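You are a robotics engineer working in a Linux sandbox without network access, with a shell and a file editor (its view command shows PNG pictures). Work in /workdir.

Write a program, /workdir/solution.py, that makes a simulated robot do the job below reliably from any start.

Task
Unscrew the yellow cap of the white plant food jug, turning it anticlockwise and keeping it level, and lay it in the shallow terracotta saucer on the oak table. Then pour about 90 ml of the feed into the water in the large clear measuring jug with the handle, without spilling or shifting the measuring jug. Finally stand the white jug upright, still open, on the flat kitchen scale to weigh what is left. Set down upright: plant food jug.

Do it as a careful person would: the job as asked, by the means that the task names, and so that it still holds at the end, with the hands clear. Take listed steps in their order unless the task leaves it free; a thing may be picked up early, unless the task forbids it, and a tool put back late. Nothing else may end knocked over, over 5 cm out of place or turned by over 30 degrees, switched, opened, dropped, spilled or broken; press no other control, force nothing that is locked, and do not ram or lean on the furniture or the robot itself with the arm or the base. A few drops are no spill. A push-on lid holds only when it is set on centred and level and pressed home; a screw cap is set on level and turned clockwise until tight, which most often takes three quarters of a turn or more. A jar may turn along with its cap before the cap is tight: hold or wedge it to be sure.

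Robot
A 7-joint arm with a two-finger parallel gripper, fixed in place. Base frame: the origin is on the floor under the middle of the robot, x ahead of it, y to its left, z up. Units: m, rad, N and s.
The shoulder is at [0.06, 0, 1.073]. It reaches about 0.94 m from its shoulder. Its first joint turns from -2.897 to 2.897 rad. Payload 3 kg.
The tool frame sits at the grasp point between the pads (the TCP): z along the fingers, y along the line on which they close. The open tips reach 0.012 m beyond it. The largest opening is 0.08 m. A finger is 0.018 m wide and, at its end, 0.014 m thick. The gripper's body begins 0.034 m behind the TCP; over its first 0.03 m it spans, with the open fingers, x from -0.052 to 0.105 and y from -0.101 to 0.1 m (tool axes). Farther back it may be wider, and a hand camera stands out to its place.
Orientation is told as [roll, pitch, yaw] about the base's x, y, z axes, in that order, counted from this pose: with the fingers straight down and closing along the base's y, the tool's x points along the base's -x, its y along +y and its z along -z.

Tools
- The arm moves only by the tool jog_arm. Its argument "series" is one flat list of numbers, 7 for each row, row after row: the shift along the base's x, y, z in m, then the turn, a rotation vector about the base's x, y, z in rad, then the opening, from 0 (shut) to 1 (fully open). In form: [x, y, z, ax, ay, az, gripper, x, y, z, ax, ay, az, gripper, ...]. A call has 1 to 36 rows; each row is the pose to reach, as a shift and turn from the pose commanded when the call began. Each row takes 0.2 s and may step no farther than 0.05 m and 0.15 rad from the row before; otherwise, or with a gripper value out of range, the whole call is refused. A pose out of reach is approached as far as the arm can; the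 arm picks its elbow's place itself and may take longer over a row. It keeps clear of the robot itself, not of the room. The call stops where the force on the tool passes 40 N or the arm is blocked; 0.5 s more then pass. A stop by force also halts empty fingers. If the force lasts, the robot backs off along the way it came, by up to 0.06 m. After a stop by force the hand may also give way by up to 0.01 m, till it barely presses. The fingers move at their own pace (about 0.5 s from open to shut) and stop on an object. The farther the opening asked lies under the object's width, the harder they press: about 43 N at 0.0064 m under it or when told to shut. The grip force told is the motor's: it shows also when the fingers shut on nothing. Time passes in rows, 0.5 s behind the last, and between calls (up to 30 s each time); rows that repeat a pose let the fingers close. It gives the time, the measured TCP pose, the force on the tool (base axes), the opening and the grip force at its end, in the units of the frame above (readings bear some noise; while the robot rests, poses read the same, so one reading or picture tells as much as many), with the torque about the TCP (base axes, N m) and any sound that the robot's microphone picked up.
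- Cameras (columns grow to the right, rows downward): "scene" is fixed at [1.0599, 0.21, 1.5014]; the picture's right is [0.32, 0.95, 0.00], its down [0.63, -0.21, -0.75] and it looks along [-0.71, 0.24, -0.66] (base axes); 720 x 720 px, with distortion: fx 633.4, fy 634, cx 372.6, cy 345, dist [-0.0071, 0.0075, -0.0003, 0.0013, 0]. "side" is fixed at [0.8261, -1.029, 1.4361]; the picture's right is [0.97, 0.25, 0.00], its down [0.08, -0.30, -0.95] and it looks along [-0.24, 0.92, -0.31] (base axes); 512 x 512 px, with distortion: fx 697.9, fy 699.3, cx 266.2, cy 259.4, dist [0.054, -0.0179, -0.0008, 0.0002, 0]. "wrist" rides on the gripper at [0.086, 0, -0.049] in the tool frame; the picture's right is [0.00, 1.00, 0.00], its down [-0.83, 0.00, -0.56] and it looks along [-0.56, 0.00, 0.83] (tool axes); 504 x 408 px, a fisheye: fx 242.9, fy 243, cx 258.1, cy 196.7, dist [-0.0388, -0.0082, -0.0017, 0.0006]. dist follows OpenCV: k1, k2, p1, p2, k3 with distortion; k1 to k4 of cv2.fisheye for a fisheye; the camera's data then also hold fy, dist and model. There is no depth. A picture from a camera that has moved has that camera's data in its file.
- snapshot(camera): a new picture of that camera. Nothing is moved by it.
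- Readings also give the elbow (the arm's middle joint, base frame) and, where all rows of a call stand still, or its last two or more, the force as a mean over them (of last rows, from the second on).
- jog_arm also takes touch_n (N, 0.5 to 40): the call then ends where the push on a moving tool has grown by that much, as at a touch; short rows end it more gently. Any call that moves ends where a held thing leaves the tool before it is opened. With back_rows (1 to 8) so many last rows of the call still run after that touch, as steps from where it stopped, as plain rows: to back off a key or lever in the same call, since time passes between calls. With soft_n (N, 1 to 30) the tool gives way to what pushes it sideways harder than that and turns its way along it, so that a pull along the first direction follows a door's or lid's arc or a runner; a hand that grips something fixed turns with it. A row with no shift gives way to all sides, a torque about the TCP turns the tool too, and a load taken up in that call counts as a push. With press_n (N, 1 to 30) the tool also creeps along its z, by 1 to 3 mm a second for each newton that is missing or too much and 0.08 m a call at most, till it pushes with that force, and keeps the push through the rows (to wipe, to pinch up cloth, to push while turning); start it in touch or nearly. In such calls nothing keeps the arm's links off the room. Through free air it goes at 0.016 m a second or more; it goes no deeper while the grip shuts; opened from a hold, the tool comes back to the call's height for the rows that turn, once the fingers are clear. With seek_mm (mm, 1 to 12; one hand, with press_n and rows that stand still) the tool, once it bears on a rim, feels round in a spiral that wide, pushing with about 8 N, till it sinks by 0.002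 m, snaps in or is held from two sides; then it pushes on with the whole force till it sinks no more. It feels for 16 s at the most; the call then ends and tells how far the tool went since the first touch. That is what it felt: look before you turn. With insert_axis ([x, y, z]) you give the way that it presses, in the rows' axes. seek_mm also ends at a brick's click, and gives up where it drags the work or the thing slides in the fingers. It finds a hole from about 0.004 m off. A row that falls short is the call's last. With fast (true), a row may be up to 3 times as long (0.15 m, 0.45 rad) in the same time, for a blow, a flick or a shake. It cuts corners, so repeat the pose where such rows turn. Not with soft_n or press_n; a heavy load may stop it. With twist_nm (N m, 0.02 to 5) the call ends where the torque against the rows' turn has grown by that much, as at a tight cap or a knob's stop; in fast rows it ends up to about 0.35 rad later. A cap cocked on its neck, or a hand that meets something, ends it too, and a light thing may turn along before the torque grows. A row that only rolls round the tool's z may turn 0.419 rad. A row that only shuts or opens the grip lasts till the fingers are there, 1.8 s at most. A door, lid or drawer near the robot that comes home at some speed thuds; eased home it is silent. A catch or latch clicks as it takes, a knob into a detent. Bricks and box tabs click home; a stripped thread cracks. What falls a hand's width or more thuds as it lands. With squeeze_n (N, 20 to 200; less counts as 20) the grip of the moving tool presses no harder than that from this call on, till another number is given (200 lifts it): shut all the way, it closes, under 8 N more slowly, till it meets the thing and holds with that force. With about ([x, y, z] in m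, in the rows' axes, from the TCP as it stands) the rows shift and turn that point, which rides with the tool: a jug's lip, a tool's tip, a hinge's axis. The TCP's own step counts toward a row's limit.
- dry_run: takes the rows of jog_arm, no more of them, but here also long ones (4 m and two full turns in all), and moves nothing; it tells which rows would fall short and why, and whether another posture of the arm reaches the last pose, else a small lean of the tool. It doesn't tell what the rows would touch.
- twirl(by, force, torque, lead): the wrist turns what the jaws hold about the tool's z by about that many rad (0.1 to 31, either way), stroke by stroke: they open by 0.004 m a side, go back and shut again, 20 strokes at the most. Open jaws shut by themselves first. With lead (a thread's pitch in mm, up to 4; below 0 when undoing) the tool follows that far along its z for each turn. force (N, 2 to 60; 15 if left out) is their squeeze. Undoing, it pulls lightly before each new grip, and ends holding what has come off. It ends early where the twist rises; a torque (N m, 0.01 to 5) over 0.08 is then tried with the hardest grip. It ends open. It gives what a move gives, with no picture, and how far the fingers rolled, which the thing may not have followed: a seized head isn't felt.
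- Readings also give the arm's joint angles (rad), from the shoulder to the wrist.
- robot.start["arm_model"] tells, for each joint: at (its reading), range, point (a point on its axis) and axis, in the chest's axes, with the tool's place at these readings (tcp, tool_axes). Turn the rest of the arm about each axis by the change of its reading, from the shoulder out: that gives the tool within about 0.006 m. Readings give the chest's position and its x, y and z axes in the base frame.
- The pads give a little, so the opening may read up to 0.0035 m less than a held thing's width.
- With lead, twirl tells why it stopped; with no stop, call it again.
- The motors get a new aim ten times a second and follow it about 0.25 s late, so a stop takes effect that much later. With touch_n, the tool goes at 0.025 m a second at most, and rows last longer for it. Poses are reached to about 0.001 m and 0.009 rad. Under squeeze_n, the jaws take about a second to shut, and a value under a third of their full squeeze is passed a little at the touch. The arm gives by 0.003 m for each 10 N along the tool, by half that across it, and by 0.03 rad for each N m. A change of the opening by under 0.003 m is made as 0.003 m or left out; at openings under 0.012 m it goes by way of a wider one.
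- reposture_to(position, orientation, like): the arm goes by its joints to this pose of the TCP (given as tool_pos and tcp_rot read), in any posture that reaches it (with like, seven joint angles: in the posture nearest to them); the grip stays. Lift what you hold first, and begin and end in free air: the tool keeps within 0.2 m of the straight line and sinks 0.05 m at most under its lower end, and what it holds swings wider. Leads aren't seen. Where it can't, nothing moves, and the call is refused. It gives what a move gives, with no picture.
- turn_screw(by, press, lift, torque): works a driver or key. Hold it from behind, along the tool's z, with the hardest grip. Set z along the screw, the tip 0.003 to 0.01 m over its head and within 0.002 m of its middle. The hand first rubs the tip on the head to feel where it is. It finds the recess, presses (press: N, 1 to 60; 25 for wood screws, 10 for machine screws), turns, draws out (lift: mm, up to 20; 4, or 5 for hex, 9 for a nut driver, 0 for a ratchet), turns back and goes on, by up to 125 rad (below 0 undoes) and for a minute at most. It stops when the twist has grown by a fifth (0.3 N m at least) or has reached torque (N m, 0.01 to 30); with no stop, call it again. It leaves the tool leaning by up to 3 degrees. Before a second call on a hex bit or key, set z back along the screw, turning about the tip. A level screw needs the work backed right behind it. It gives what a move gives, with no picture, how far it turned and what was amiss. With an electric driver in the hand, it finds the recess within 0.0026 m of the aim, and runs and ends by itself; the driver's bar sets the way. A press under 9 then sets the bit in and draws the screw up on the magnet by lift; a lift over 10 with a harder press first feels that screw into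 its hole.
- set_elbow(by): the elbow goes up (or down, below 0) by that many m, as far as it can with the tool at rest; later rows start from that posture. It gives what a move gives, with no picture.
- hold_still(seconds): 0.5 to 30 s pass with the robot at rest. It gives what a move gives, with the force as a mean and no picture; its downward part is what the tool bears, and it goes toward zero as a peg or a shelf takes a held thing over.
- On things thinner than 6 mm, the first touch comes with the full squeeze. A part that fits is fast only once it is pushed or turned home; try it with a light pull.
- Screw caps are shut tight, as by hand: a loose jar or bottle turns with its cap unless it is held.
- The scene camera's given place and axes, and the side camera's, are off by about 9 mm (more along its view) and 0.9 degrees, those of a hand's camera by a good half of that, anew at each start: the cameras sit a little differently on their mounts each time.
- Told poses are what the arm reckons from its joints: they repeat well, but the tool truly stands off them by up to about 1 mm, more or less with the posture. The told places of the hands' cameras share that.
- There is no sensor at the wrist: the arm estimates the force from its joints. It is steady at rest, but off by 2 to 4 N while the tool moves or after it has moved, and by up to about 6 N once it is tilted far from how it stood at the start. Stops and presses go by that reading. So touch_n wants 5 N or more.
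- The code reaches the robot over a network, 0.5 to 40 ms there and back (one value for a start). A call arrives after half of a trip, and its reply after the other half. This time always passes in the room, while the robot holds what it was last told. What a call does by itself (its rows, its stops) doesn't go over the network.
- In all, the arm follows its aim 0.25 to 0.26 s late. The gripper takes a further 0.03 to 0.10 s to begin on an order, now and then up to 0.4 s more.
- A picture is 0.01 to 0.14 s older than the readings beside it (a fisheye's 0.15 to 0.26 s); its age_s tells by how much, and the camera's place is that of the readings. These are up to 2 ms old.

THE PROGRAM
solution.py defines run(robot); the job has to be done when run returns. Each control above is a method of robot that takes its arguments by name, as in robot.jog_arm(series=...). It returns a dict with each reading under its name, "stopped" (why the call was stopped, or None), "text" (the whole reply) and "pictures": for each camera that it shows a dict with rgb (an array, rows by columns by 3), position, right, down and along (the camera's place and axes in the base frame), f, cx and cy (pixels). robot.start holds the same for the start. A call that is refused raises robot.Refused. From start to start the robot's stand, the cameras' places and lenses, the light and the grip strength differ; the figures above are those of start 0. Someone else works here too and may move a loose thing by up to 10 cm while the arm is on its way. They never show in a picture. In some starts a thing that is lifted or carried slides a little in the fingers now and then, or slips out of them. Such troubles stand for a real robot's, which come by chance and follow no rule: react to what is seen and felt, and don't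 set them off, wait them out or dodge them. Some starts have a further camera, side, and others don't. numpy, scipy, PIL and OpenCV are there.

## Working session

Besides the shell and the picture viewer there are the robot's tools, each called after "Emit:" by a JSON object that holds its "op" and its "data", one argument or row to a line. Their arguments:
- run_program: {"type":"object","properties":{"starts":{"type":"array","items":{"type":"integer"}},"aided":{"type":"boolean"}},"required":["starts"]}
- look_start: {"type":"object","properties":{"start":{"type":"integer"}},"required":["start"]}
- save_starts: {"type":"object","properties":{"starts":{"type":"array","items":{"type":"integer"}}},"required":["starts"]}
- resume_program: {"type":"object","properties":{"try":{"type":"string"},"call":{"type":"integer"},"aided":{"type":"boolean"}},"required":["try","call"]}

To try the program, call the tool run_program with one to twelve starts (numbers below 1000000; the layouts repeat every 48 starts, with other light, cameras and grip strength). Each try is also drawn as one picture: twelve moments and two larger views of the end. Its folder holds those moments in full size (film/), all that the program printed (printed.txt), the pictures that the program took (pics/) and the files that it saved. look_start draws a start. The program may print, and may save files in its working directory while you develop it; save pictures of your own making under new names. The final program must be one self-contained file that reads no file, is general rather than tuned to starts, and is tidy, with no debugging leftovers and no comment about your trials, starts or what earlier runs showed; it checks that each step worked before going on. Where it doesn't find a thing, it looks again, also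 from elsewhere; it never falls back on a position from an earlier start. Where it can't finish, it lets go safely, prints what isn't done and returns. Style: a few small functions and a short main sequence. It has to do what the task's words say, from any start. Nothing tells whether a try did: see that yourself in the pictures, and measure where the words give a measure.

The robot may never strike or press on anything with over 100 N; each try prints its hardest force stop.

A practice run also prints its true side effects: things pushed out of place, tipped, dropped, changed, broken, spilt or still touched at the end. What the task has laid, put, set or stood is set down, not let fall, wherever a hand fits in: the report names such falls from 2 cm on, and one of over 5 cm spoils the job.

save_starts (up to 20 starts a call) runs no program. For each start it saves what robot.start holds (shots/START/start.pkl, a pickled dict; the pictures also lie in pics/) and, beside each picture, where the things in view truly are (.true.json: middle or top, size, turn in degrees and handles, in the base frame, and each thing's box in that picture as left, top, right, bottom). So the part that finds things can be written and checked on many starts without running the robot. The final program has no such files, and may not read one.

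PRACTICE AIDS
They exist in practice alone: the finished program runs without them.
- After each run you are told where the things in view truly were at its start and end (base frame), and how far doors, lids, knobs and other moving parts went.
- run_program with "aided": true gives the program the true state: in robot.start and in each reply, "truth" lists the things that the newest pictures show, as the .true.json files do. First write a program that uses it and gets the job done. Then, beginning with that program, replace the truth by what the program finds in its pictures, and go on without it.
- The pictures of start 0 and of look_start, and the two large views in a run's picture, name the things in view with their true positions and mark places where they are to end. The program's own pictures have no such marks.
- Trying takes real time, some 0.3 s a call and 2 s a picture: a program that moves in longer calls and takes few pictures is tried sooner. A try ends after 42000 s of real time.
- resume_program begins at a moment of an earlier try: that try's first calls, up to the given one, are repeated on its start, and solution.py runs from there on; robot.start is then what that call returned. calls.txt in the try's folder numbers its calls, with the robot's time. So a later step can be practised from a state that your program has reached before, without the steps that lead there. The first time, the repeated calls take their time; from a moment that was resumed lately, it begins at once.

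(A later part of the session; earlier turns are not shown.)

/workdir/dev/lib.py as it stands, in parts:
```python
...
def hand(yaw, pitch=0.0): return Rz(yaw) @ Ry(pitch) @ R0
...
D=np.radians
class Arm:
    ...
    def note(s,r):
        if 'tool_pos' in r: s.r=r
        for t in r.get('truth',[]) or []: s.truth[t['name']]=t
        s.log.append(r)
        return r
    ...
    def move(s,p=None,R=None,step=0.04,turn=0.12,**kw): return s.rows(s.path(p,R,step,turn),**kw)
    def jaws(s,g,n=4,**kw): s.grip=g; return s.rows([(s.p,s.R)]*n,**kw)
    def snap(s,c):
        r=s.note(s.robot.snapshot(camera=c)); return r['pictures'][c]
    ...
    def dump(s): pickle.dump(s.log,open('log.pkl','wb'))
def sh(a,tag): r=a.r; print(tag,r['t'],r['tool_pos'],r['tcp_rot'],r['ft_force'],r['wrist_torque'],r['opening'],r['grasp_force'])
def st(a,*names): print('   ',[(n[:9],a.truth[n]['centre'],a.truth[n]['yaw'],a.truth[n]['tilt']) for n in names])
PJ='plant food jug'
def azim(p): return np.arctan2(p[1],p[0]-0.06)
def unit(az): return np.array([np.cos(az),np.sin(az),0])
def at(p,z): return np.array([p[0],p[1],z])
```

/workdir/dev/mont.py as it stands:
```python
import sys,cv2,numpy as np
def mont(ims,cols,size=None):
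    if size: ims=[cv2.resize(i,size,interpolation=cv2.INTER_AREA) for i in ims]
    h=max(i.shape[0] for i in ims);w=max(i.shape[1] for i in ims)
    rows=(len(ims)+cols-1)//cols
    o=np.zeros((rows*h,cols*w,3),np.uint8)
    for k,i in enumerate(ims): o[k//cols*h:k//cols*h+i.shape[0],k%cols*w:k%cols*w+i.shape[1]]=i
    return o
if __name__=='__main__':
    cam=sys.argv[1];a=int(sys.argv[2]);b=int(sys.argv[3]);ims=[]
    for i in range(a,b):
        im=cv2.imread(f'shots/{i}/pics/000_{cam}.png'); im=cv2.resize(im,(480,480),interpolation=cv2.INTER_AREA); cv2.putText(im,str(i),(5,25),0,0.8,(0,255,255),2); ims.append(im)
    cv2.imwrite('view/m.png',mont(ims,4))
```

View /workdir/view/m.png

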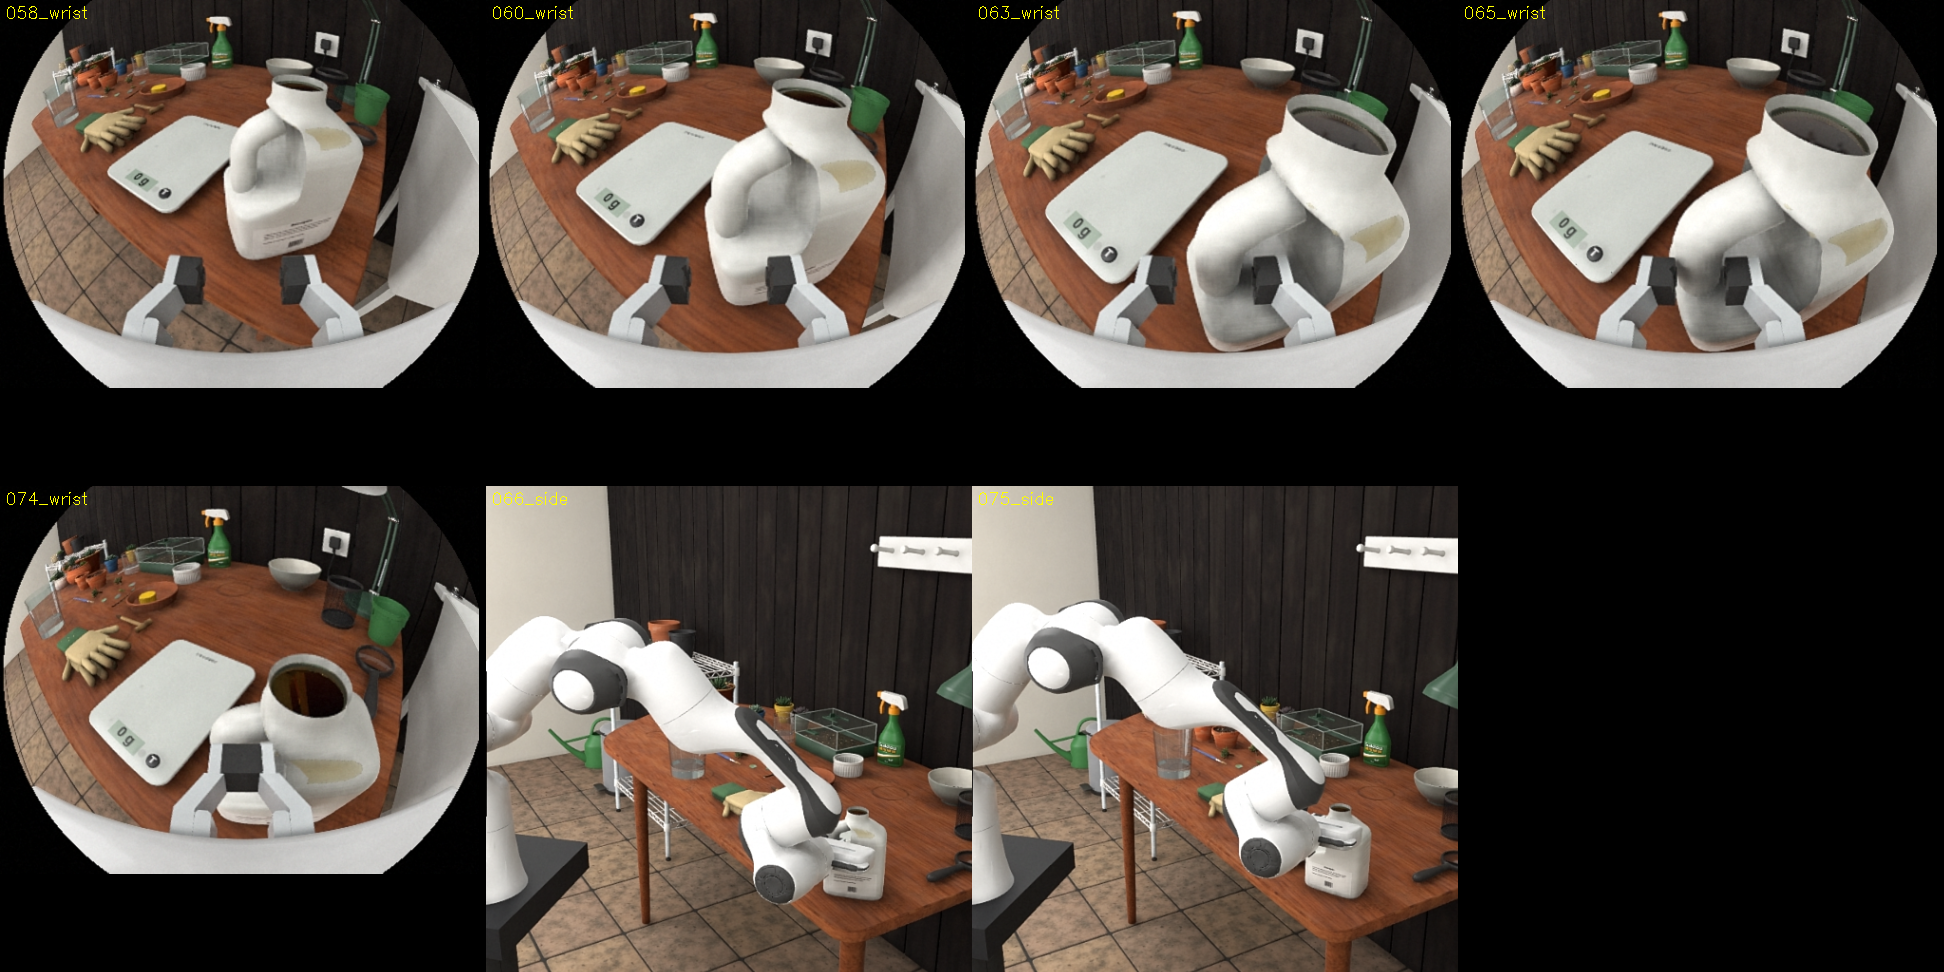

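```bash
cd /workdir; ls; ls dev runs; cat dev/lib.py; echo ------; cat dev/e10.py; echo -----; cat dev/e11.py; echo ----; cat dev/geo.py; cat dev/pm.py
```

```text
dev
pics
runs
shots
solution.py
start0
view
dev:
crop.py
e1.py
e10.py
e11.py
e2.py
e3.py
e4.py
e5.py
e6.py
e7.py
e8.py
e9.py
geo.py
lib.py
mont.py
pm.py
tab.py

runs:
004_start0
005_start0
006_start0
007_start0
007_start1
007_start2
007_start3
008_start0
009_start0
009_start3
010_start0
011_start4
012_start4
013_start0
014_start0
import numpy as np, cv2, pickle, time
from scipy.spatial.transform import Rotation as Rot
np.set_printoptions(precision=4, suppress=True, linewidth=200)
R0 = np.diag([-1., 1., -1.])
def Rz(a): return Rot.from_rotvec([0,0,a]).as_matrix()
def Ry(a): return Rot.from_rotvec([0,a,0]).as_matrix()
def hand(yaw, pitch=0.0): return Rz(yaw) @ Ry(pitch) @ R0
def rot_of(r): return Rot.from_euler('xyz', r['tcp_rot']).as_matrix() @ R0
D=np.radians
class Arm:
    def __init__(s, robot):
        s.robot=robot; s.r=robot.start; s.grip=1.0; s.log=[]
        s.truth={}; s.note(robot.start); s.sync()
    def note(s,r):
        if 'tool_pos' in r: s.r=r
        for t in r.get('truth',[]) or []: s.truth[t['name']]=t
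        s.log.append(r)
        return r
    def sync(s): s.p=np.array(s.r['tool_pos']); s.R=rot_of(s.r)
    def rows(s, poses, **kw):
        for k in range(0,len(poses),36):
            ch=poses[k:k+36]; ser=[]
            for p,R in ch: ser+= list(p-s.p)+list(Rot.from_matrix(R@s.R.T).as_rotvec())+[s.grip]
            r=s.note(s.robot.jog_arm(series=[float(x) for x in ser],**kw))
            if r['stopped']: print('STOPPED',r['stopped']); s.sync(); return r
            s.p,s.R=ch[-1]
            extra=r['text'].split('chest axes')[1].split('\n',1)[1:]
            if extra: print('NOTE',extra[0][:300])
            if 'press_n' not in kw and (np.linalg.norm(s.p-r['tool_pos'])>0.015 or np.linalg.norm(Rot.from_matrix(s.R@rot_of(r).T).as_rotvec())>0.08):
                print('SHORT',s.p,r['tool_pos'],r['joint angles']); s.dump(); raise SystemExit
        return r
    def path(s,p,R,step=0.04,turn=0.12):
        p=s.p if p is None else np.array(p,float); R=s.R if R is None else R
        w=Rot.from_matrix(R@s.R.T).as_rotvec()
        n=max(1,int(np.ceil(max(np.linalg.norm(p-s.p)/step,np.linalg.norm(w)/turn))))
        return [(s.p+(p-s.p)*k/n, Rot.from_rotvec(w*k/n).as_matrix()@s.R) for k in range(1,n+1)]
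    def move(s,p=None,R=None,step=0.04,turn=0.12,**kw): return s.rows(s.path(p,R,step,turn),**kw)
    def jaws(s,g,n=4,**kw): s.grip=g; return s.rows([(s.p,s.R)]*n,**kw)
    def snap(s,c):
        r=s.note(s.robot.snapshot(camera=c)); return r['pictures'][c]
    def show(s,tag=''):
        r=s.r; print(tag,'t',r['t'],'p',r['tool_pos'],'rot',r['tcp_rot'],'F',r['ft_force'],'T',r['wrist_torque'],'op',r['opening'],r['grasp_force'],'q',r['joint angles'])
    def dump(s): pickle.dump(s.log,open('log.pkl','wb'))
def sh(a,tag): r=a.r; print(tag,r['t'],r['tool_pos'],r['tcp_rot'],r['ft_force'],r['wrist_torque'],r['opening'],r['grasp_force'])
def st(a,*names): print('   ',[(n[:9],a.truth[n]['centre'],a.truth[n]['yaw'],a.truth[n]['tilt']) for n in names])
PJ='plant food jug'
def azim(p): return np.arctan2(p[1],p[0]-0.06)
def unit(az): return np.array([np.cos(az),np.sin(az),0])
def at(p,z): return np.array([p[0],p[1],z])
------
def setdown(a,P,z):
    a.move(at(P,z+0.008),step=0.01); a.move(at(P,z-0.0045),step=0.002); sh(a,'set')
def run(robot):
    a=Arm(robot)
    J=np.array(a.truth[PJ]['centre']); y0=azim(J)-1.2
    a.move(at(J,1.08),hand(y0)); a.snap('wrist'); J=np.array(a.truth['lid']['centre'])
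    a.move(at(J,1.0)); J=np.array(a.truth['lid']['centre'])
    a.move(at(J,0.933),step=0.02)
    a.jaws(0.0); a.jaws(0.0,n=12,press_n=30); a.move(a.p+[0,0,-0.0015]); sh(a,'pressed')
    a.move(None,hand(y0+0.9),turn=0.03); sh(a,'turned'); st(a,'lid',PJ)
    a.jaws(0.0,n=12,press_n=1); sh(a,'eased'); a.sync()
    a.move(at(J,0.95),step=0.005); sh(a,'lift'); st(a,'lid',PJ)
    S=np.array(a.truth['kitchen scale pan']['top'])
    a.move(at(S,0.95),hand(D(45)),step=0.03); setdown(a,S,0.92); a.jaws(0.8); a.snap('wrist'); a.snap('scene'); a.sync(); a.jaws(0.0); a.move(at(S,0.94),step=0.005)
    P=J+0.45*unit(D(-45))-0.02*unit(D(45)); turn=azim(P)-np.pi-D(15)-D(a.truth[PJ]['yaw'])
    turn=(turn+np.pi)%(2*np.pi)-np.pi
    a.move(at(P,0.94),hand(D(45)+turn),step=0.025,turn=0.1); sh(a,'carried'); st(a,'lid',PJ); print(a.r['joint angles'])
    setdown(a,P,0.902); a.jaws(0.8); a.sync()
    r=a.note(robot.twirl(by=-8,lead=-3,force=20)); print(r['text'].split('fingers')[1]); st(a,'lid',PJ); a.sync(); a.grip=0.0
    a.move(a.p+[0,0,0.02],step=0.005); sh(a,'up')
    assert a.r['ft_force'][2]>-8
    a.move(a.p+[0,0,0.05]); a.snap('wrist'); print(a.r['joint angles'])
    S=np.array(a.truth['plant saucer']['centre']); az=azim(S); u=unit(az)
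    a.move(at(J,0.97),hand(az+np.pi)); a.snap('wrist')
    rr=min(0.875,np.hypot(S[0]-0.06,S[1])-0.02)
    a.move(np.array([0.06,0,0.84])+(rr-0.01)*u,hand(az+np.pi,D(35))); sh(a,'over'); a.snap('wrist')
    a.move(np.array([0.06,0,0.77])+rr*u,step=0.02); sh(a,'over'); st(a,'lid')
    a.move(np.array([0.06,0,0.745])+rr*u,step=0.004,touch_n=6); sh(a,'down'); a.snap('wrist'); a.snap('side'); a.snap('scene'); st(a,'lid','plant saucer')
    a.jaws(0.85); a.snap('wrist'); st(a,'lid','plant saucer')
    a.move(a.p+[0,0,0.1]-0.06*u); a.snap('wrist'); st(a,'lid','plant saucer')
    a.grip=1.0
    a.move(at(J,1.05),hand(az+np.pi)); a.move(at(J,1.05),hand(az+np.pi/2)); print(a.r['joint angles'])
    a.dump()
-----
def run(robot):
    a=Arm(robot); a.grip=0.45
    t=a.truth[PJ]; print(t); C=np.array(t['centre']); f=D(t['yaw'])+np.pi
    a.move(None,hand(azim(a.p)))
    a.move(at(C,1.1)-0.1*unit(f+np.pi/2),hand(azim(C)-np.pi/2,D(45)))
    beta,th=D(15),D(80)
    H=np.array(t['handles'][0])-0.001*unit(f); R=hand(f+np.pi/2-beta+np.pi,th)
    a.move(H-0.12*R[:,2]+[0,0,0.1],R); a.move(H-0.12*R[:,2]); a.snap('wrist'); print(a.r['joint angles'])
    a.move(H-0.06*R[:,2],step=0.02); a.snap('wrist'); sh(a,'pre')
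    a.move(H,step=0.005,touch_n=8); a.snap('wrist'); sh(a,'at'); print(H); st(a,PJ)
    a.jaws(0.0); sh(a,'shut'); a.snap('wrist'); a.snap('side'); st(a,PJ)
    for k in range(4):
        a.move(a.p+[0,0,0.012],step=0.004); sh(a,'lift'); st(a,PJ)
    a.note(robot.hold_still(seconds=10)); st(a,PJ);a.snap('wrist'); a.snap('side')
    a.dump()
----
import numpy as np, cv2, json, pickle
def load(f):
    c=json.load(open(f[:-4]+'.json')); c['rgb']=cv2.imread(f)[:,:,::-1].copy()
    for k in ('position','right','down','along','dist'): c[k]=np.array(c[k],float)
    return c
def project(c,P):
    P=np.asarray(P,float); q=(P-c['position'])@np.array([c['right'],c['down'],c['along']]).T; k=c['dist']
    if c['model']=='fisheye':
        r=np.hypot(q[...,0],q[...,1])+1e-12; t=np.arctan2(r,q[...,2]); t2=t*t
        s=t*(1+t2*(k[0]+t2*(k[1]+t2*(k[2]+t2*k[3]))))/r; x,y=q[...,0]*s,q[...,1]*s
    else:
        x,y=q[...,0]/q[...,2],q[...,1]/q[...,2]; r2=x*x+y*y; s=1+r2*(k[0]+r2*(k[1]+r2*k[4]))
        x,y=x*s+2*k[2]*x*y+k[3]*(r2+2*x*x),y*s+k[2]*(r2+2*y*y)+2*k[3]*x*y
    return np.stack([c['f']*x+c['cx'],c['fy']*y+c['cy']],-1)
def rays(c,uv):
    uv=np.asarray(uv,float).reshape(-1,2); x=(uv[:,0]-c['cx'])/c['f']; y=(uv[:,1]-c['cy'])/c['fy']; k=c['dist']
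    if c['model']=='fisheye':
        td=np.hypot(x,y)+1e-12; t=td.copy()
        for _ in range(12): t2=t*t; t=td/(1+t2*(k[0]+t2*(k[1]+t2*(k[2]+t2*k[3]))))
        d=np.stack([x/td*np.sin(t),y/td*np.sin(t),np.cos(t)],1)
    else:
        n=cv2.undistortPoints(np.stack([x,y],1)[:,None],np.eye(3),k)[:,0]; d=np.c_[n,np.ones(len(n))]; d/=np.linalg.norm(d,axis=1)[:,None]
    return d@np.array([c['right'],c['down'],c['along']])
def on_plane(c,uv,z):
    d=rays(c,uv); return c['position']+d*((z-c['position'][2])/d[:,2])[:,None]
def tri(cs,uvs):
    A=np.zeros((3,3));b=np.zeros(3)
    for c,uv in zip(cs,uvs):
        d=rays(c,uv)[0]; M=np.eye(3)-np.outer(d,d); A+=M; b+=M@c['position']
    return np.linalg.solve(A,b)
def rectify(c,o,ex,ey,w,h,res):
    u,v=np.meshgrid((np.arange(w)-w/2)*res,(np.arange(h)-h/2)*res)
    m=project(c,np.asarray(o)+u[...,None]*np.asarray(ex)+v[...,None]*np.asarray(ey)).astype(np.float32)
    return cv2.remap(c['rgb'],m[...,0],m[...,1],cv2.INTER_CUBIC)
import sys,glob,cv2
from mont import mont
# pm.py cols scale files...
cols=int(sys.argv[1]); sc=float(sys.argv[2]); ims=[]
for f in sys.argv[3:]:
    im=cv2.imread(f); im=cv2.resize(im,None,fx=sc,fy=sc,interpolation=cv2.INTER_CUBIC if sc>1 else cv2.INTER_AREA); cv2.putText(im,f.split('/')[-1][:-4],(5,18),0,0.55,(0,255,255),1); ims.append(im)
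cv2.imwrite('view/m.png',mont(ims,cols))
```

View /workdir/start0/pics/000_side.png

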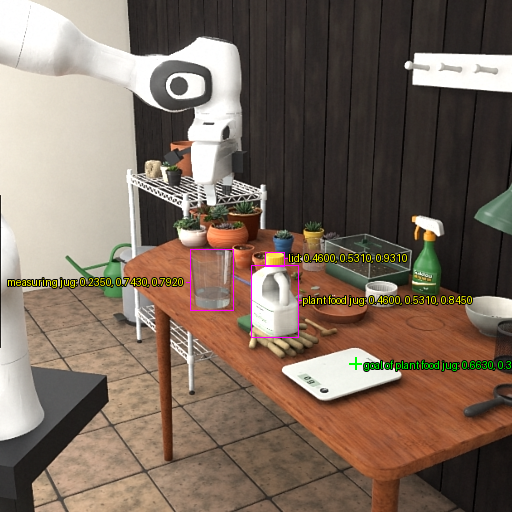

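```bash
cd /workdir; ls runs/014_start0 runs/014_start0/pics runs/014_start0/film; cat runs/014_start0/printed.txt; cat runs/014_start0/calls.txt | cut -c1-200; cd dev; cd ..; PYTHONPATH=dev python dev/pm.py 3 1.0 runs/014_start0/pics/*.png
```

```text
runs/014_start0:
calls.txt
film
film.png
log.pkl
pics
printed.txt
solution.py

runs/014_start0/film:
00_0s.png
01_6s.png
02_23s.png
03_28s.png
04_38s.png
05_56s.png
06_61s.png
07_75s.png
08_82s.png
09_89s.png
10_107s.png
11_107s.png

runs/014_start0/pics:
058_wrist.json
058_wrist.png
060_wrist.json
060_wrist.png
063_wrist.json
063_wrist.png
065_wrist.json
065_wrist.png
066_side.json
066_side.png
074_wrist.json
074_wrist.png
075_side.json
075_side.png
{'name': 'plant food jug', 'centre': [0.763, 0.198, 0.813], 'size': [0.119, 0.083, 0.187], 'yaw': -178.0, 'tilt': 0, 'foot_top_z': [0.72, 0.907], 'handles': [[0.719, 0.197, 0.827]]}
[-0.337, 0.787, 0.192, 1.82, 1.435, 1.297, 0.564]
pre 86.6 [0.7039, 0.1392, 0.8373] [-0.007, 1.4, -1.808] [-4.0, 2.7, -0.9] [-0.03, -0.05, -0.63] 0.0356 0.0
STOPPED stopped in row 11: the force on the tool changed by as much as was asked; the commanded pose now lies on the row's line, as far along as the tool got
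at 89.4 [0.7148, 0.1848, 0.829] [0.0, 1.401, -1.801] [-5.4, 1.0, 0.6] [-0.04, -0.13, -0.47] 0.0356 0.1
[0.718 0.197 0.827]
    [('plant foo', [0.765, 0.201, 0.813], -179.0, 0)]
shut 91.2 [0.7156, 0.1835, 0.8291] [-0.005, 1.4, -1.806] [-0.9, 0.2, -0.1] [-0.14, 0.03, -0.31] 0.0224 43.2
    [('plant foo', [0.763, 0.2, 0.813], 180.0, 0)]
STOPPED stopped in row 4: the held thing left the tool; the commanded pose is now the measured one
lift 92.4 [0.7141, 0.1851, 0.8405] [-0.002, 1.401, -1.803] [-2.8, 1.8, -2.7] [0.11, -0.01, -0.44] 0.0 33.6
    [('plant foo', [0.756, 0.212, 0.813], 162.0, 0)]
lift 93.7 [0.7144, 0.1849, 0.8522] [-0.002, 1.401, -1.803] [-3.4, 0.8, -2.3] [0.26, -0.2, -0.48] 0.0 33.4
    [('plant foo', [0.756, 0.212, 0.813], 162.0, 0)]
lift 95.0 [0.7143, 0.1849, 0.8645] [-0.004, 1.4, -1.804] [-2.4, 1.0, -2.7] [0.25, -0.14, -0.38] 0.0 33.3
    [('plant foo', [0.756, 0.212, 0.813], 162.0, 0)]
lift 96.3 [0.7146, 0.1846, 0.8769] [0.001, 1.4, -1.801] [-2.9, 0.9, -1.0] [0.08, -0.11, -0.52] 0.0 33.1
    [('plant foo', [0.756, 0.212, 0.813], 162.0, 0)]
    [('plant foo', [0.756, 0.212, 0.813], 162.0, 0)]
1 2.1 s jog_arm
2 2.2 s snapshot
3 3.3 s jog_arm
4 4.6 s jog_arm
5 6.1 s jog_arm
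6 9.0 s jog_arm
7 9.7 s jog_arm
8 16.4 s jog_arm
9 19.3 s jog_arm
10 20.6 s jog_arm
11 23.0 s jog_arm
12 24.2 s jog_arm
13 26.1 s jog_arm
14 28.5 s jog_arm
15 28.5 s snapshot
16 28.5 s snapshot
17 30.0 s jog_arm
18 31.8 s jog_arm
19 38.4 s jog_arm
20 39.5 s jog_arm
21 41.4 s jog_arm
22 45.0 s jog_arm
23 55.7 s twirl
24 57.2 s jog_arm
25 58.1 s jog_arm
26 58.1 s snapshot
27 61.0 s jog_arm
28 61.0 s snapshot
29 62.9 s jog_arm
30 62.9 s snapshot
31 64.4 s jog_arm
32 66.3 s jog_arm
33 66.3 s snapshot
34 66.4 s snapshot
35 66.4 s snapshot
36 67.9 s jog_arm
37 67.9 s snapshot
38 69.3 s jog_arm
39 69.3 s snapshot
40 71.2 s jog_arm
41 74.5 s jog_arm
42 77.8 s jog_arm
43 82.3 s jog_arm
44 84.4 s jog_arm
45 85.5 s jog_arm
46 85.5 s snapshot
47 86.6 s jog_arm
48 86.6 s snapshot
49 89.4 s jog_arm
50 89.4 s snapshot
51 91.2 s jog_arm
52 91.2 s snapshot
53 91.2 s snapshot
54 92.4 s jog_arm
55 93.7 s jog_arm
56 95.0 s jog_arm
57 96.3 s jog_arm
58 106.8 s hold_still
59 106.8 s snapshot
60 106.8 s snapshotTraceback (most recent call last):
  File "/workdir/dev/pm.py", line 1, in <module>
    import sys,glob,cv2
ModuleNotFoundError: No module named 'cv2'
```

View /workdir/view/m.png

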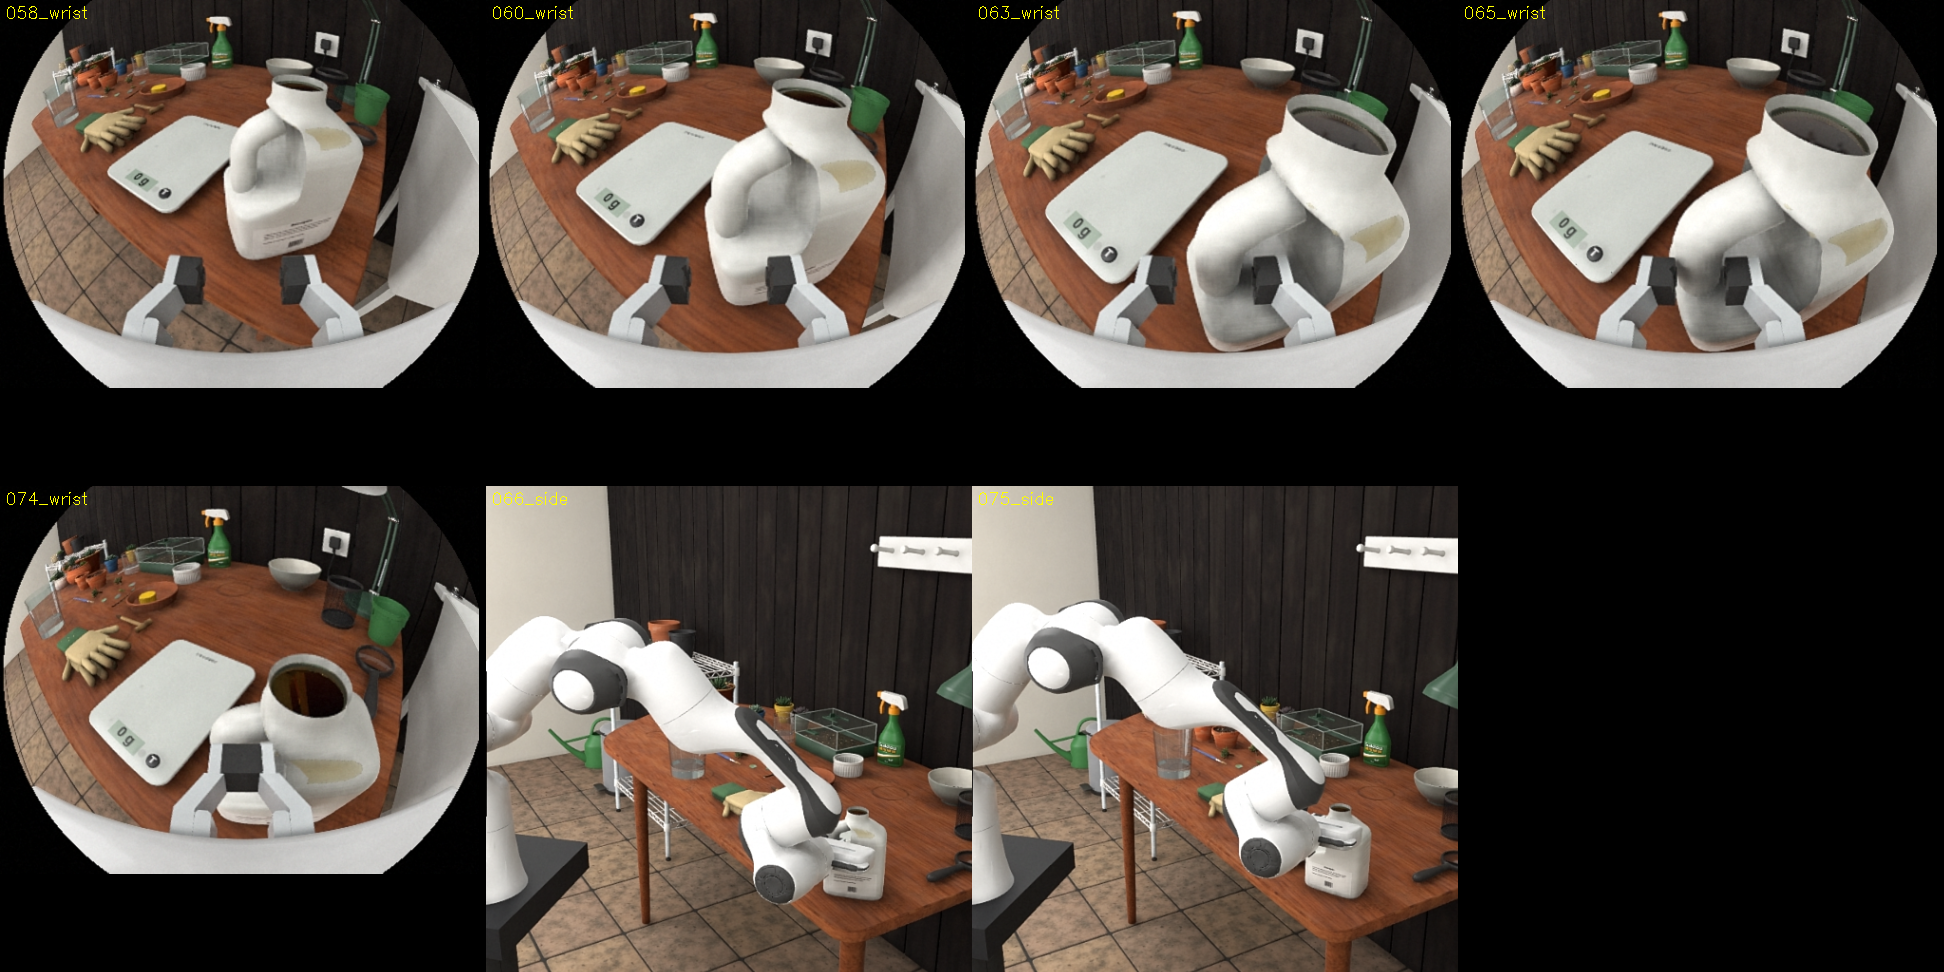

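```bash
cd /workdir; cat > dev/e12.py <<'EOF'
def run(robot):
    a=Arm(robot); a.grip=0.38
    t=a.truth[PJ]; C=np.array(t['centre']); f=D(t['yaw'])+np.pi
    a.move(None,hand(azim(a.p)))
    a.move(at(C,1.1)-0.1*unit(f+np.pi/2),hand(azim(C)-np.pi/2,D(45)))
    first=True
    for beta,th,dz,off in [(15,80,0,0),(25,80,0,0),(35,80,0,0),(25,70,0,0),(25,70,0.006,0),(25,80,0.008,0),(25,88,0.004,0),(15,70,0.004,0),(15,62,0.004,0),(5,70,0.004,0),(35,70,0.004,0)]:
        t=a.truth[PJ]; C=np.array(t['centre']); f=D(t['yaw'])+np.pi
        H=np.array(t['handles'][0])-0.001*unit(f)+[0,0,dz]; R=hand(f+np.pi/2-D(beta)+np.pi,D(th))
        if first: a.move(H-0.12*R[:,2]+[0,0,0.1],R); first=False
        a.move(H-0.07*R[:,2],R); a.move(H-0.027*R[:,2],step=0.02)
        for d in np.arange(-0.024,0.0091,0.003):
            a.move(H+d*R[:,2]); t=a.truth[PJ]
            if np.linalg.norm(np.array(t['centre'])-C)>0.0012 or t['tilt']>0: break
        print(beta,th,dz,'depth %.3f'%d,np.array(t['centre'])-C,t['yaw'],t['tilt'],a.r['ft_force'],a.r['wrist_torque'])
        a.snap('wrist')
        a.move(H-0.07*R[:,2],step=0.02)
    a.dump()
EOF
cat dev/lib.py dev/e12.py > solution.py
```

```text
(no output)
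```

Emit:
{"op": "resume_program", "data": {
  "try": "013_start0",
  "call": 41,
  "aided": true
}}

```text
start 0: the program ran to its end; ended at 186 s after 135 calls; force stops 0; side effects: none; picture: runs/015_start0/film.png
truly, at the start (base frame, m): plant food jug middle [0.46, 0.531, 0.845], turned -45.0 degrees; measuring jug middle [0.235, 0.743, 0.792], turned 85.0 degrees; kitchen scale pan top [0.663, 0.38, 0.738], turned -45.0 degrees; lid middle [0.46, 0.531, 0.931], turned -45.0 degrees
truly, at the end (base frame, m): plant food jug middle [0.77, 0.216, 0.813], turned -175.0 degrees; measuring jug middle [0.235, 0.743, 0.792], turned 85.0 degrees; kitchen scale pan top [0.663, 0.38, 0.738], turned -45.0 degrees; kitchen scale tare button middle [0.629, 0.268, 0.739], slid to -0.0 (shut 0.0, open 0.002); kitchen scale middle [0.651, 0.368, 0.729], turned -45.0 degrees; magnifying glass middle [0.976, 0.332, 0.729], turned 47.0 degrees
truly, parts that move: kitchen scale tare button slides from 0 (shut) to 2 (open) mm: -0 at the start, -0 to -0 on the way, -0 at the end
15 80 0 depth -0.006 [0.001 0.001 0.   ] -179.0 0 [-5.7, -3.8, 3.9] [0.07, -0.13, -0.43]
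25 80 0 depth -0.003 [0.001 0.002 0.   ] -179.0 0 [-4.7, -5.1, 5.0] [0.06, -0.3, -0.52]
35 80 0 depth -0.000 [0.002 0.002 0.   ] -179.0 0 [-7.5, -3.2, 4.7] [0.04, -0.31, -0.48]
25 70 0 depth -0.003 [0.001 0.001 0.   ] -179.0 0 [-5.3, -4.1, 4.5] [-0.01, -0.29, -0.5]
25 70 0.006 depth 0.003 [0.001 0.002 0.   ] 179.0 0 [-5.7, -2.0, -0.4] [0.09, -0.29, -0.51]
25 80 0.008 depth -0.003 [0.001 0.004 0.   ] 177.0 0 [-6.5, -4.0, 1.7] [0.0, -0.27, -0.49]
25 88 0.004 depth 0.003 [0.002 0.001 0.   ] 177.0 0 [-6.6, -0.1, 0.1] [-0.03, -0.21, -0.61]
15 70 0.004 depth -0.003 [0.002 0.001 0.   ] 180.0 0 [-4.9, -3.6, 1.9] [0.06, -0.48, -0.61]
15 62 0.004 depth -0.006 [0.001 0.002 0.   ] -178.0 0 [-5.1, -5.5, 0.1] [0.33, -0.57, -0.49]
5 70 0.004 depth -0.015 [0.001 0.002 0.   ] -175.0 0 [-6.5, -5.3, 0.8] [0.16, -0.32, -0.65]
35 70 0.004 depth -0.000 [0.001 0.001 0.   ] -175.0 0 [-5.6, -1.3, 0.3] [-0.07, -0.15, -0.41]
```

```bash
cd /workdir; cat > dev/e13.py <<'EOF'
def run(robot):
    a=Arm(robot); a.grip=0.38
    t=a.truth[PJ]; C=np.array(t['centre']); f=D(t['yaw'])+np.pi
    a.move(None,hand(azim(a.p)))
    a.move(at(C,1.1)-0.1*unit(f+np.pi/2),hand(azim(C)-np.pi/2,D(45)))
    first=True
    for beta,th,dz,d in [(25,75,0.006,-0.002),(15,72,0.006,-0.006),(25,88,0.006,-0.002),(35,75,0.006,-0.001),(20,70,0.008,-0.003)]:
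        t=a.truth[PJ]; C=np.array(t['centre']); f=D(t['yaw'])+np.pi
        H=np.array(t['handles'][0])-0.001*unit(f)+[0,0,dz]; R=hand(f+np.pi/2-D(beta)+np.pi,D(th))
        if first: a.move(H-0.12*R[:,2]+[0,0,0.1],R); first=False
        a.move(H-0.07*R[:,2],R); a.move(H-0.027*R[:,2],step=0.02); a.move(H+d*R[:,2],step=0.005)
        print('==',beta,th,dz,d); st(a,PJ)
        a.jaws(0.0); sh(a,'shut'); st(a,PJ); a.snap('wrist'); p0=a.p.copy()
        a.move(a.p+[0,0,0.012],step=0.003); sh(a,'lift'); st(a,PJ)
        if a.r['opening']>0.01:
            a.move(a.p+[0,0,0.012],step=0.003); sh(a,'lift'); st(a,PJ)
            a.note(robot.hold_still(seconds=5)); st(a,PJ); a.snap('wrist')
        a.move(p0,step=0.003); a.jaws(0.38); st(a,PJ)
        a.move(H-0.07*R[:,2],step=0.01)
    a.dump()
EOF
cat dev/lib.py dev/e13.py > solution.py
```

```text
(no output)
```

Emit:
{"op": "resume_program", "data": {
  "try": "013_start0",
  "call": 41,
  "aided": true
}}

```text
start 0: the program ran to its end; ended at 147 s after 43 calls; force stops 3, the hardest at 40 N; side effects: plant food tipped; spilled 888 ml or g; something was spilt; picture: runs/016_start0/film.png
truly, at the start (base frame, m): plant food jug middle [0.46, 0.531, 0.845], turned -45.0 degrees; measuring jug middle [0.235, 0.743, 0.792], turned 85.0 degrees; kitchen scale pan top [0.663, 0.38, 0.738], turned -45.0 degrees; lid middle [0.46, 0.531, 0.931], turned -45.0 degrees
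truly, at the end (base frame, m): plant food jug middle [0.881, 0.236, 0.761], turned 132.0 degrees; measuring jug middle [0.235, 0.743, 0.792], turned 85.0 degrees; kitchen scale pan top [0.663, 0.38, 0.738], turned -45.0 degrees; kitchen scale tare button middle [0.629, 0.268, 0.739], slid to -0.0 (shut 0.0, open 0.002); kitchen scale middle [0.651, 0.368, 0.729], turned -45.0 degrees; magnifying glass middle [0.988, 0.337, 0.729], turned 56.0 degrees; wire mesh tool pot middle [1.018, 0.523, 0.769], turned -45.0 degrees; plastic plant pot middle [1.092, 0.442, 0.762], turned -45.0 degrees; right work glove middle [0.477, 0.546, 0.744], turned -38.0 degrees; wooden dibber middle [0.542, 0.638, 0.726], turned -45.0 degrees; left work glove middle [0.443, 0.52, 0.728], turned -45.0 degrees
truly, parts that move: kitchen scale tare button slides from 0 (shut) to 2 (open) mm: -0 at the start, -0 to -0 on the way, -0 at the end
.006 -0.006
    [('plant foo', [0.765, 0.193, 0.761], 149.0, 90)]
shut 115.0 [0.69, 0.1422, 0.8523] [0.007, 1.262, -2.054] [-2.9, 2.0, -0.9] [-0.03, -0.33, -0.47] 0.0 29.9
    [('plant foo', [0.765, 0.193, 0.761], 149.0, 90)]
lift 116.5 [0.6902, 0.1423, 0.8644] [0.005, 1.262, -2.056] [-1.2, 2.6, -1.3] [0.11, -0.04, -0.42] 0.0 30.9
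    [('plant foo', [0.765, 0.193, 0.761], 149.0, 90)]
    [('plant foo', [0.765, 0.193, 0.761], 149.0, 90)]
STOPPED stopped in row 5: the force on the tool passed its limit at 40 N (the readings are from after the stop); the commanded pose is now the measured one
STOPPED stopped in row 2: the force on the tool passed its limit at 40 N (the readings are from after the stop); the commanded pose is now the measured one
STOPPED stopped in row 11: the force on the tool passed its limit at 40 N (the readings are from after the stop); the commanded pose is now the measured one
== 25 88 0.006 -0.002
    [('plant foo', [0.809, 0.24, 0.763], 156.0, 89)]
NOTE stops so far: 3, the hardest at 40 N
shut 127.8 [0.7071, 0.1902, 0.8037] [1.016, 1.482, -1.406] [-1.7, 3.1, 4.6] [0.14, 0.08, -0.59] 0.0 33.1
    [('plant foo', [0.81, 0.24, 0.763], 148.0, 88)]
NOTE stops so far: 3, the hardest at 40 N
lift 129.3 [0.7067, 0.1904, 0.8142] [0.965, 1.482, -1.457] [-1.6, 2.2, 2.3] [0.07, 0.19, -0.61] 0.0 33.0
    [('plant foo', [0.813, 0.239, 0.761], 148.0, 90)]
NOTE stops so far: 3, the hardest at 40 N
NOTE stops so far: 3, the hardest at 40 N
    [('plant foo', [0.815, 0.24, 0.761], 153.0, 90)]
NOTE stops so far: 3, the hardest at 40 N
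NOTE stops so far: 3, the hardest at 40 N
NOTE stops so far: 3, the hardest at 40 N
NOTE stops so far: 3, the hardest at 40 N
== 35 75 0.006 -0.001
    [('plant foo', [0.88, 0.236, 0.761], 132.0, 90)]
NOTE stops so far: 3, the hardest at 40 N
shut 139.4 [0.7793, 0.2713, 0.7658] [-0.046, 1.302, -2.695] [-3.9, 2.6, 0.4] [-0.13, -0.2, -0.35] 0.0 33.4
    [('plant foo', [0.881, 0.236, 0.761], 132.0, 90)]
NOTE stops so far: 3, the hardest at 40 N
lift 140.9 [0.7794, 0.2714, 0.7778] [-0.046, 1.302, -2.695] [-4.0, 1.9, 0.2] [-0.18, -0.16, -0.43] 0.0 33.8
    [('plant foo', [0.881, 0.236, 0.761], 132.0, 90)]
NOTE stops so far: 3, the hardest at 40 N
NOTE stops so far: 3, the hardest at 40 N
    [('plant foo', [0.881, 0.236, 0.761], 132.0, 90)]
NOTE stops so far: 3, the hardest at 40 N
NOTE stops so far: 3, the hardest at 40 N
SHORT [0.8003 0.2541 0.7929] [0.7414, 0.2432, 0.7859] [-0.475, 1.168, 0.838, 1.735, 2.866, 0.606, -0.641]
```

```bash
cd /workdir; cat runs/016_start0/printed.txt | cut -c1-170 | head -40; python dev/pm.py 4 0.9 runs/016_start0/pics/*wrist.png
```

```text
== 25 75 0.006 -0.002
    [('plant foo', [0.763, 0.198, 0.813], -178.0, 0)]
shut 91.6 [0.7175, 0.1929, 0.8338] [-0.035, 1.31, -2.012] [-3.1, -1.0, -0.2] [-0.05, 0.2, -0.56] 0.025 43.0
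    [('plant foo', [0.762, 0.198, 0.813], -179.0, 0)]
lift 94.1 [0.717, 0.1954, 0.8453] [-0.021, 1.309, -1.995] [-3.1, 1.3, -21.4] [0.23, 0.49, -0.5] 0.0248 42.8
    [('plant foo', [0.761, 0.197, 0.823], -180.0, 7)]
lift 95.6 [0.7166, 0.1955, 0.8573] [-0.014, 1.311, -1.99] [-2.8, 1.7, -19.7] [0.04, 0.7, -0.48] 0.0248 43.0
    [('plant foo', [0.76, 0.197, 0.835], 180.0, 7)]
    [('plant foo', [0.76, 0.196, 0.835], 180.0, 8)]
    [('plant foo', [0.763, 0.194, 0.815], 170.0, 3)]
== 15 72 0.006 -0.006
    [('plant foo', [0.765, 0.193, 0.761], 149.0, 90)]
shut 115.0 [0.69, 0.1422, 0.8523] [0.007, 1.262, -2.054] [-2.9, 2.0, -0.9] [-0.03, -0.33, -0.47] 0.0 29.9
    [('plant foo', [0.765, 0.193, 0.761], 149.0, 90)]
lift 116.5 [0.6902, 0.1423, 0.8644] [0.005, 1.262, -2.056] [-1.2, 2.6, -1.3] [0.11, -0.04, -0.42] 0.0 30.9
    [('plant foo', [0.765, 0.193, 0.761], 149.0, 90)]
    [('plant foo', [0.765, 0.193, 0.761], 149.0, 90)]
STOPPED stopped in row 5: the force on the tool passed its limit at 40 N (the readings are from after the stop); the commanded pose is now the measured one
STOPPED stopped in row 2: the force on the tool passed its limit at 40 N (the readings are from after the stop); the commanded pose is now the measured one
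STOPPED stopped in row 11: the force on the tool passed its limit at 40 N (the readings are from after the stop); the commanded pose is now the measured one
== 25 88 0.006 -0.002
    [('plant foo', [0.809, 0.24, 0.763], 156.0, 89)]
NOTE stops so far: 3, the hardest at 40 N
shut 127.8 [0.7071, 0.1902, 0.8037] [1.016, 1.482, -1.406] [-1.7, 3.1, 4.6] [0.14, 0.08, -0.59] 0.0 33.1
    [('plant foo', [0.81, 0.24, 0.763], 148.0, 88)]
NOTE stops so far: 3, the hardest at 40 N
lift 129.3 [0.7067, 0.1904, 0.8142] [0.965, 1.482, -1.457] [-1.6, 2.2, 2.3] [0.07, 0.19, -0.61] 0.0 33.0
    [('plant foo', [0.813, 0.239, 0.761], 148.0, 90)]
NOTE stops so far: 3, the hardest at 40 N
NOTE stops so far: 3, the hardest at 40 N
    [('plant foo', [0.815, 0.24, 0.761], 153.0, 90)]
NOTE stops so far: 3, the hardest at 40 N
NOTE stops so far: 3, the hardest at 40 N
NOTE stops so far: 3, the hardest at 40 N
NOTE stops so far: 3, the hardest at 40 N
== 35 75 0.006 -0.001
    [('plant foo', [0.88, 0.236, 0.761], 132.0, 90)]
NOTE stops so far: 3, the hardest at 40 N
shut 139.4 [0.7793, 0.2713, 0.7658] [-0.046, 1.302, -2.695] [-3.9, 2.6, 0.4] [-0.13, -0.2, -0.35] 0.0 33.4
    [('plant foo', [0.881, 0.236, 0.761], 132.0, 90)]
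```

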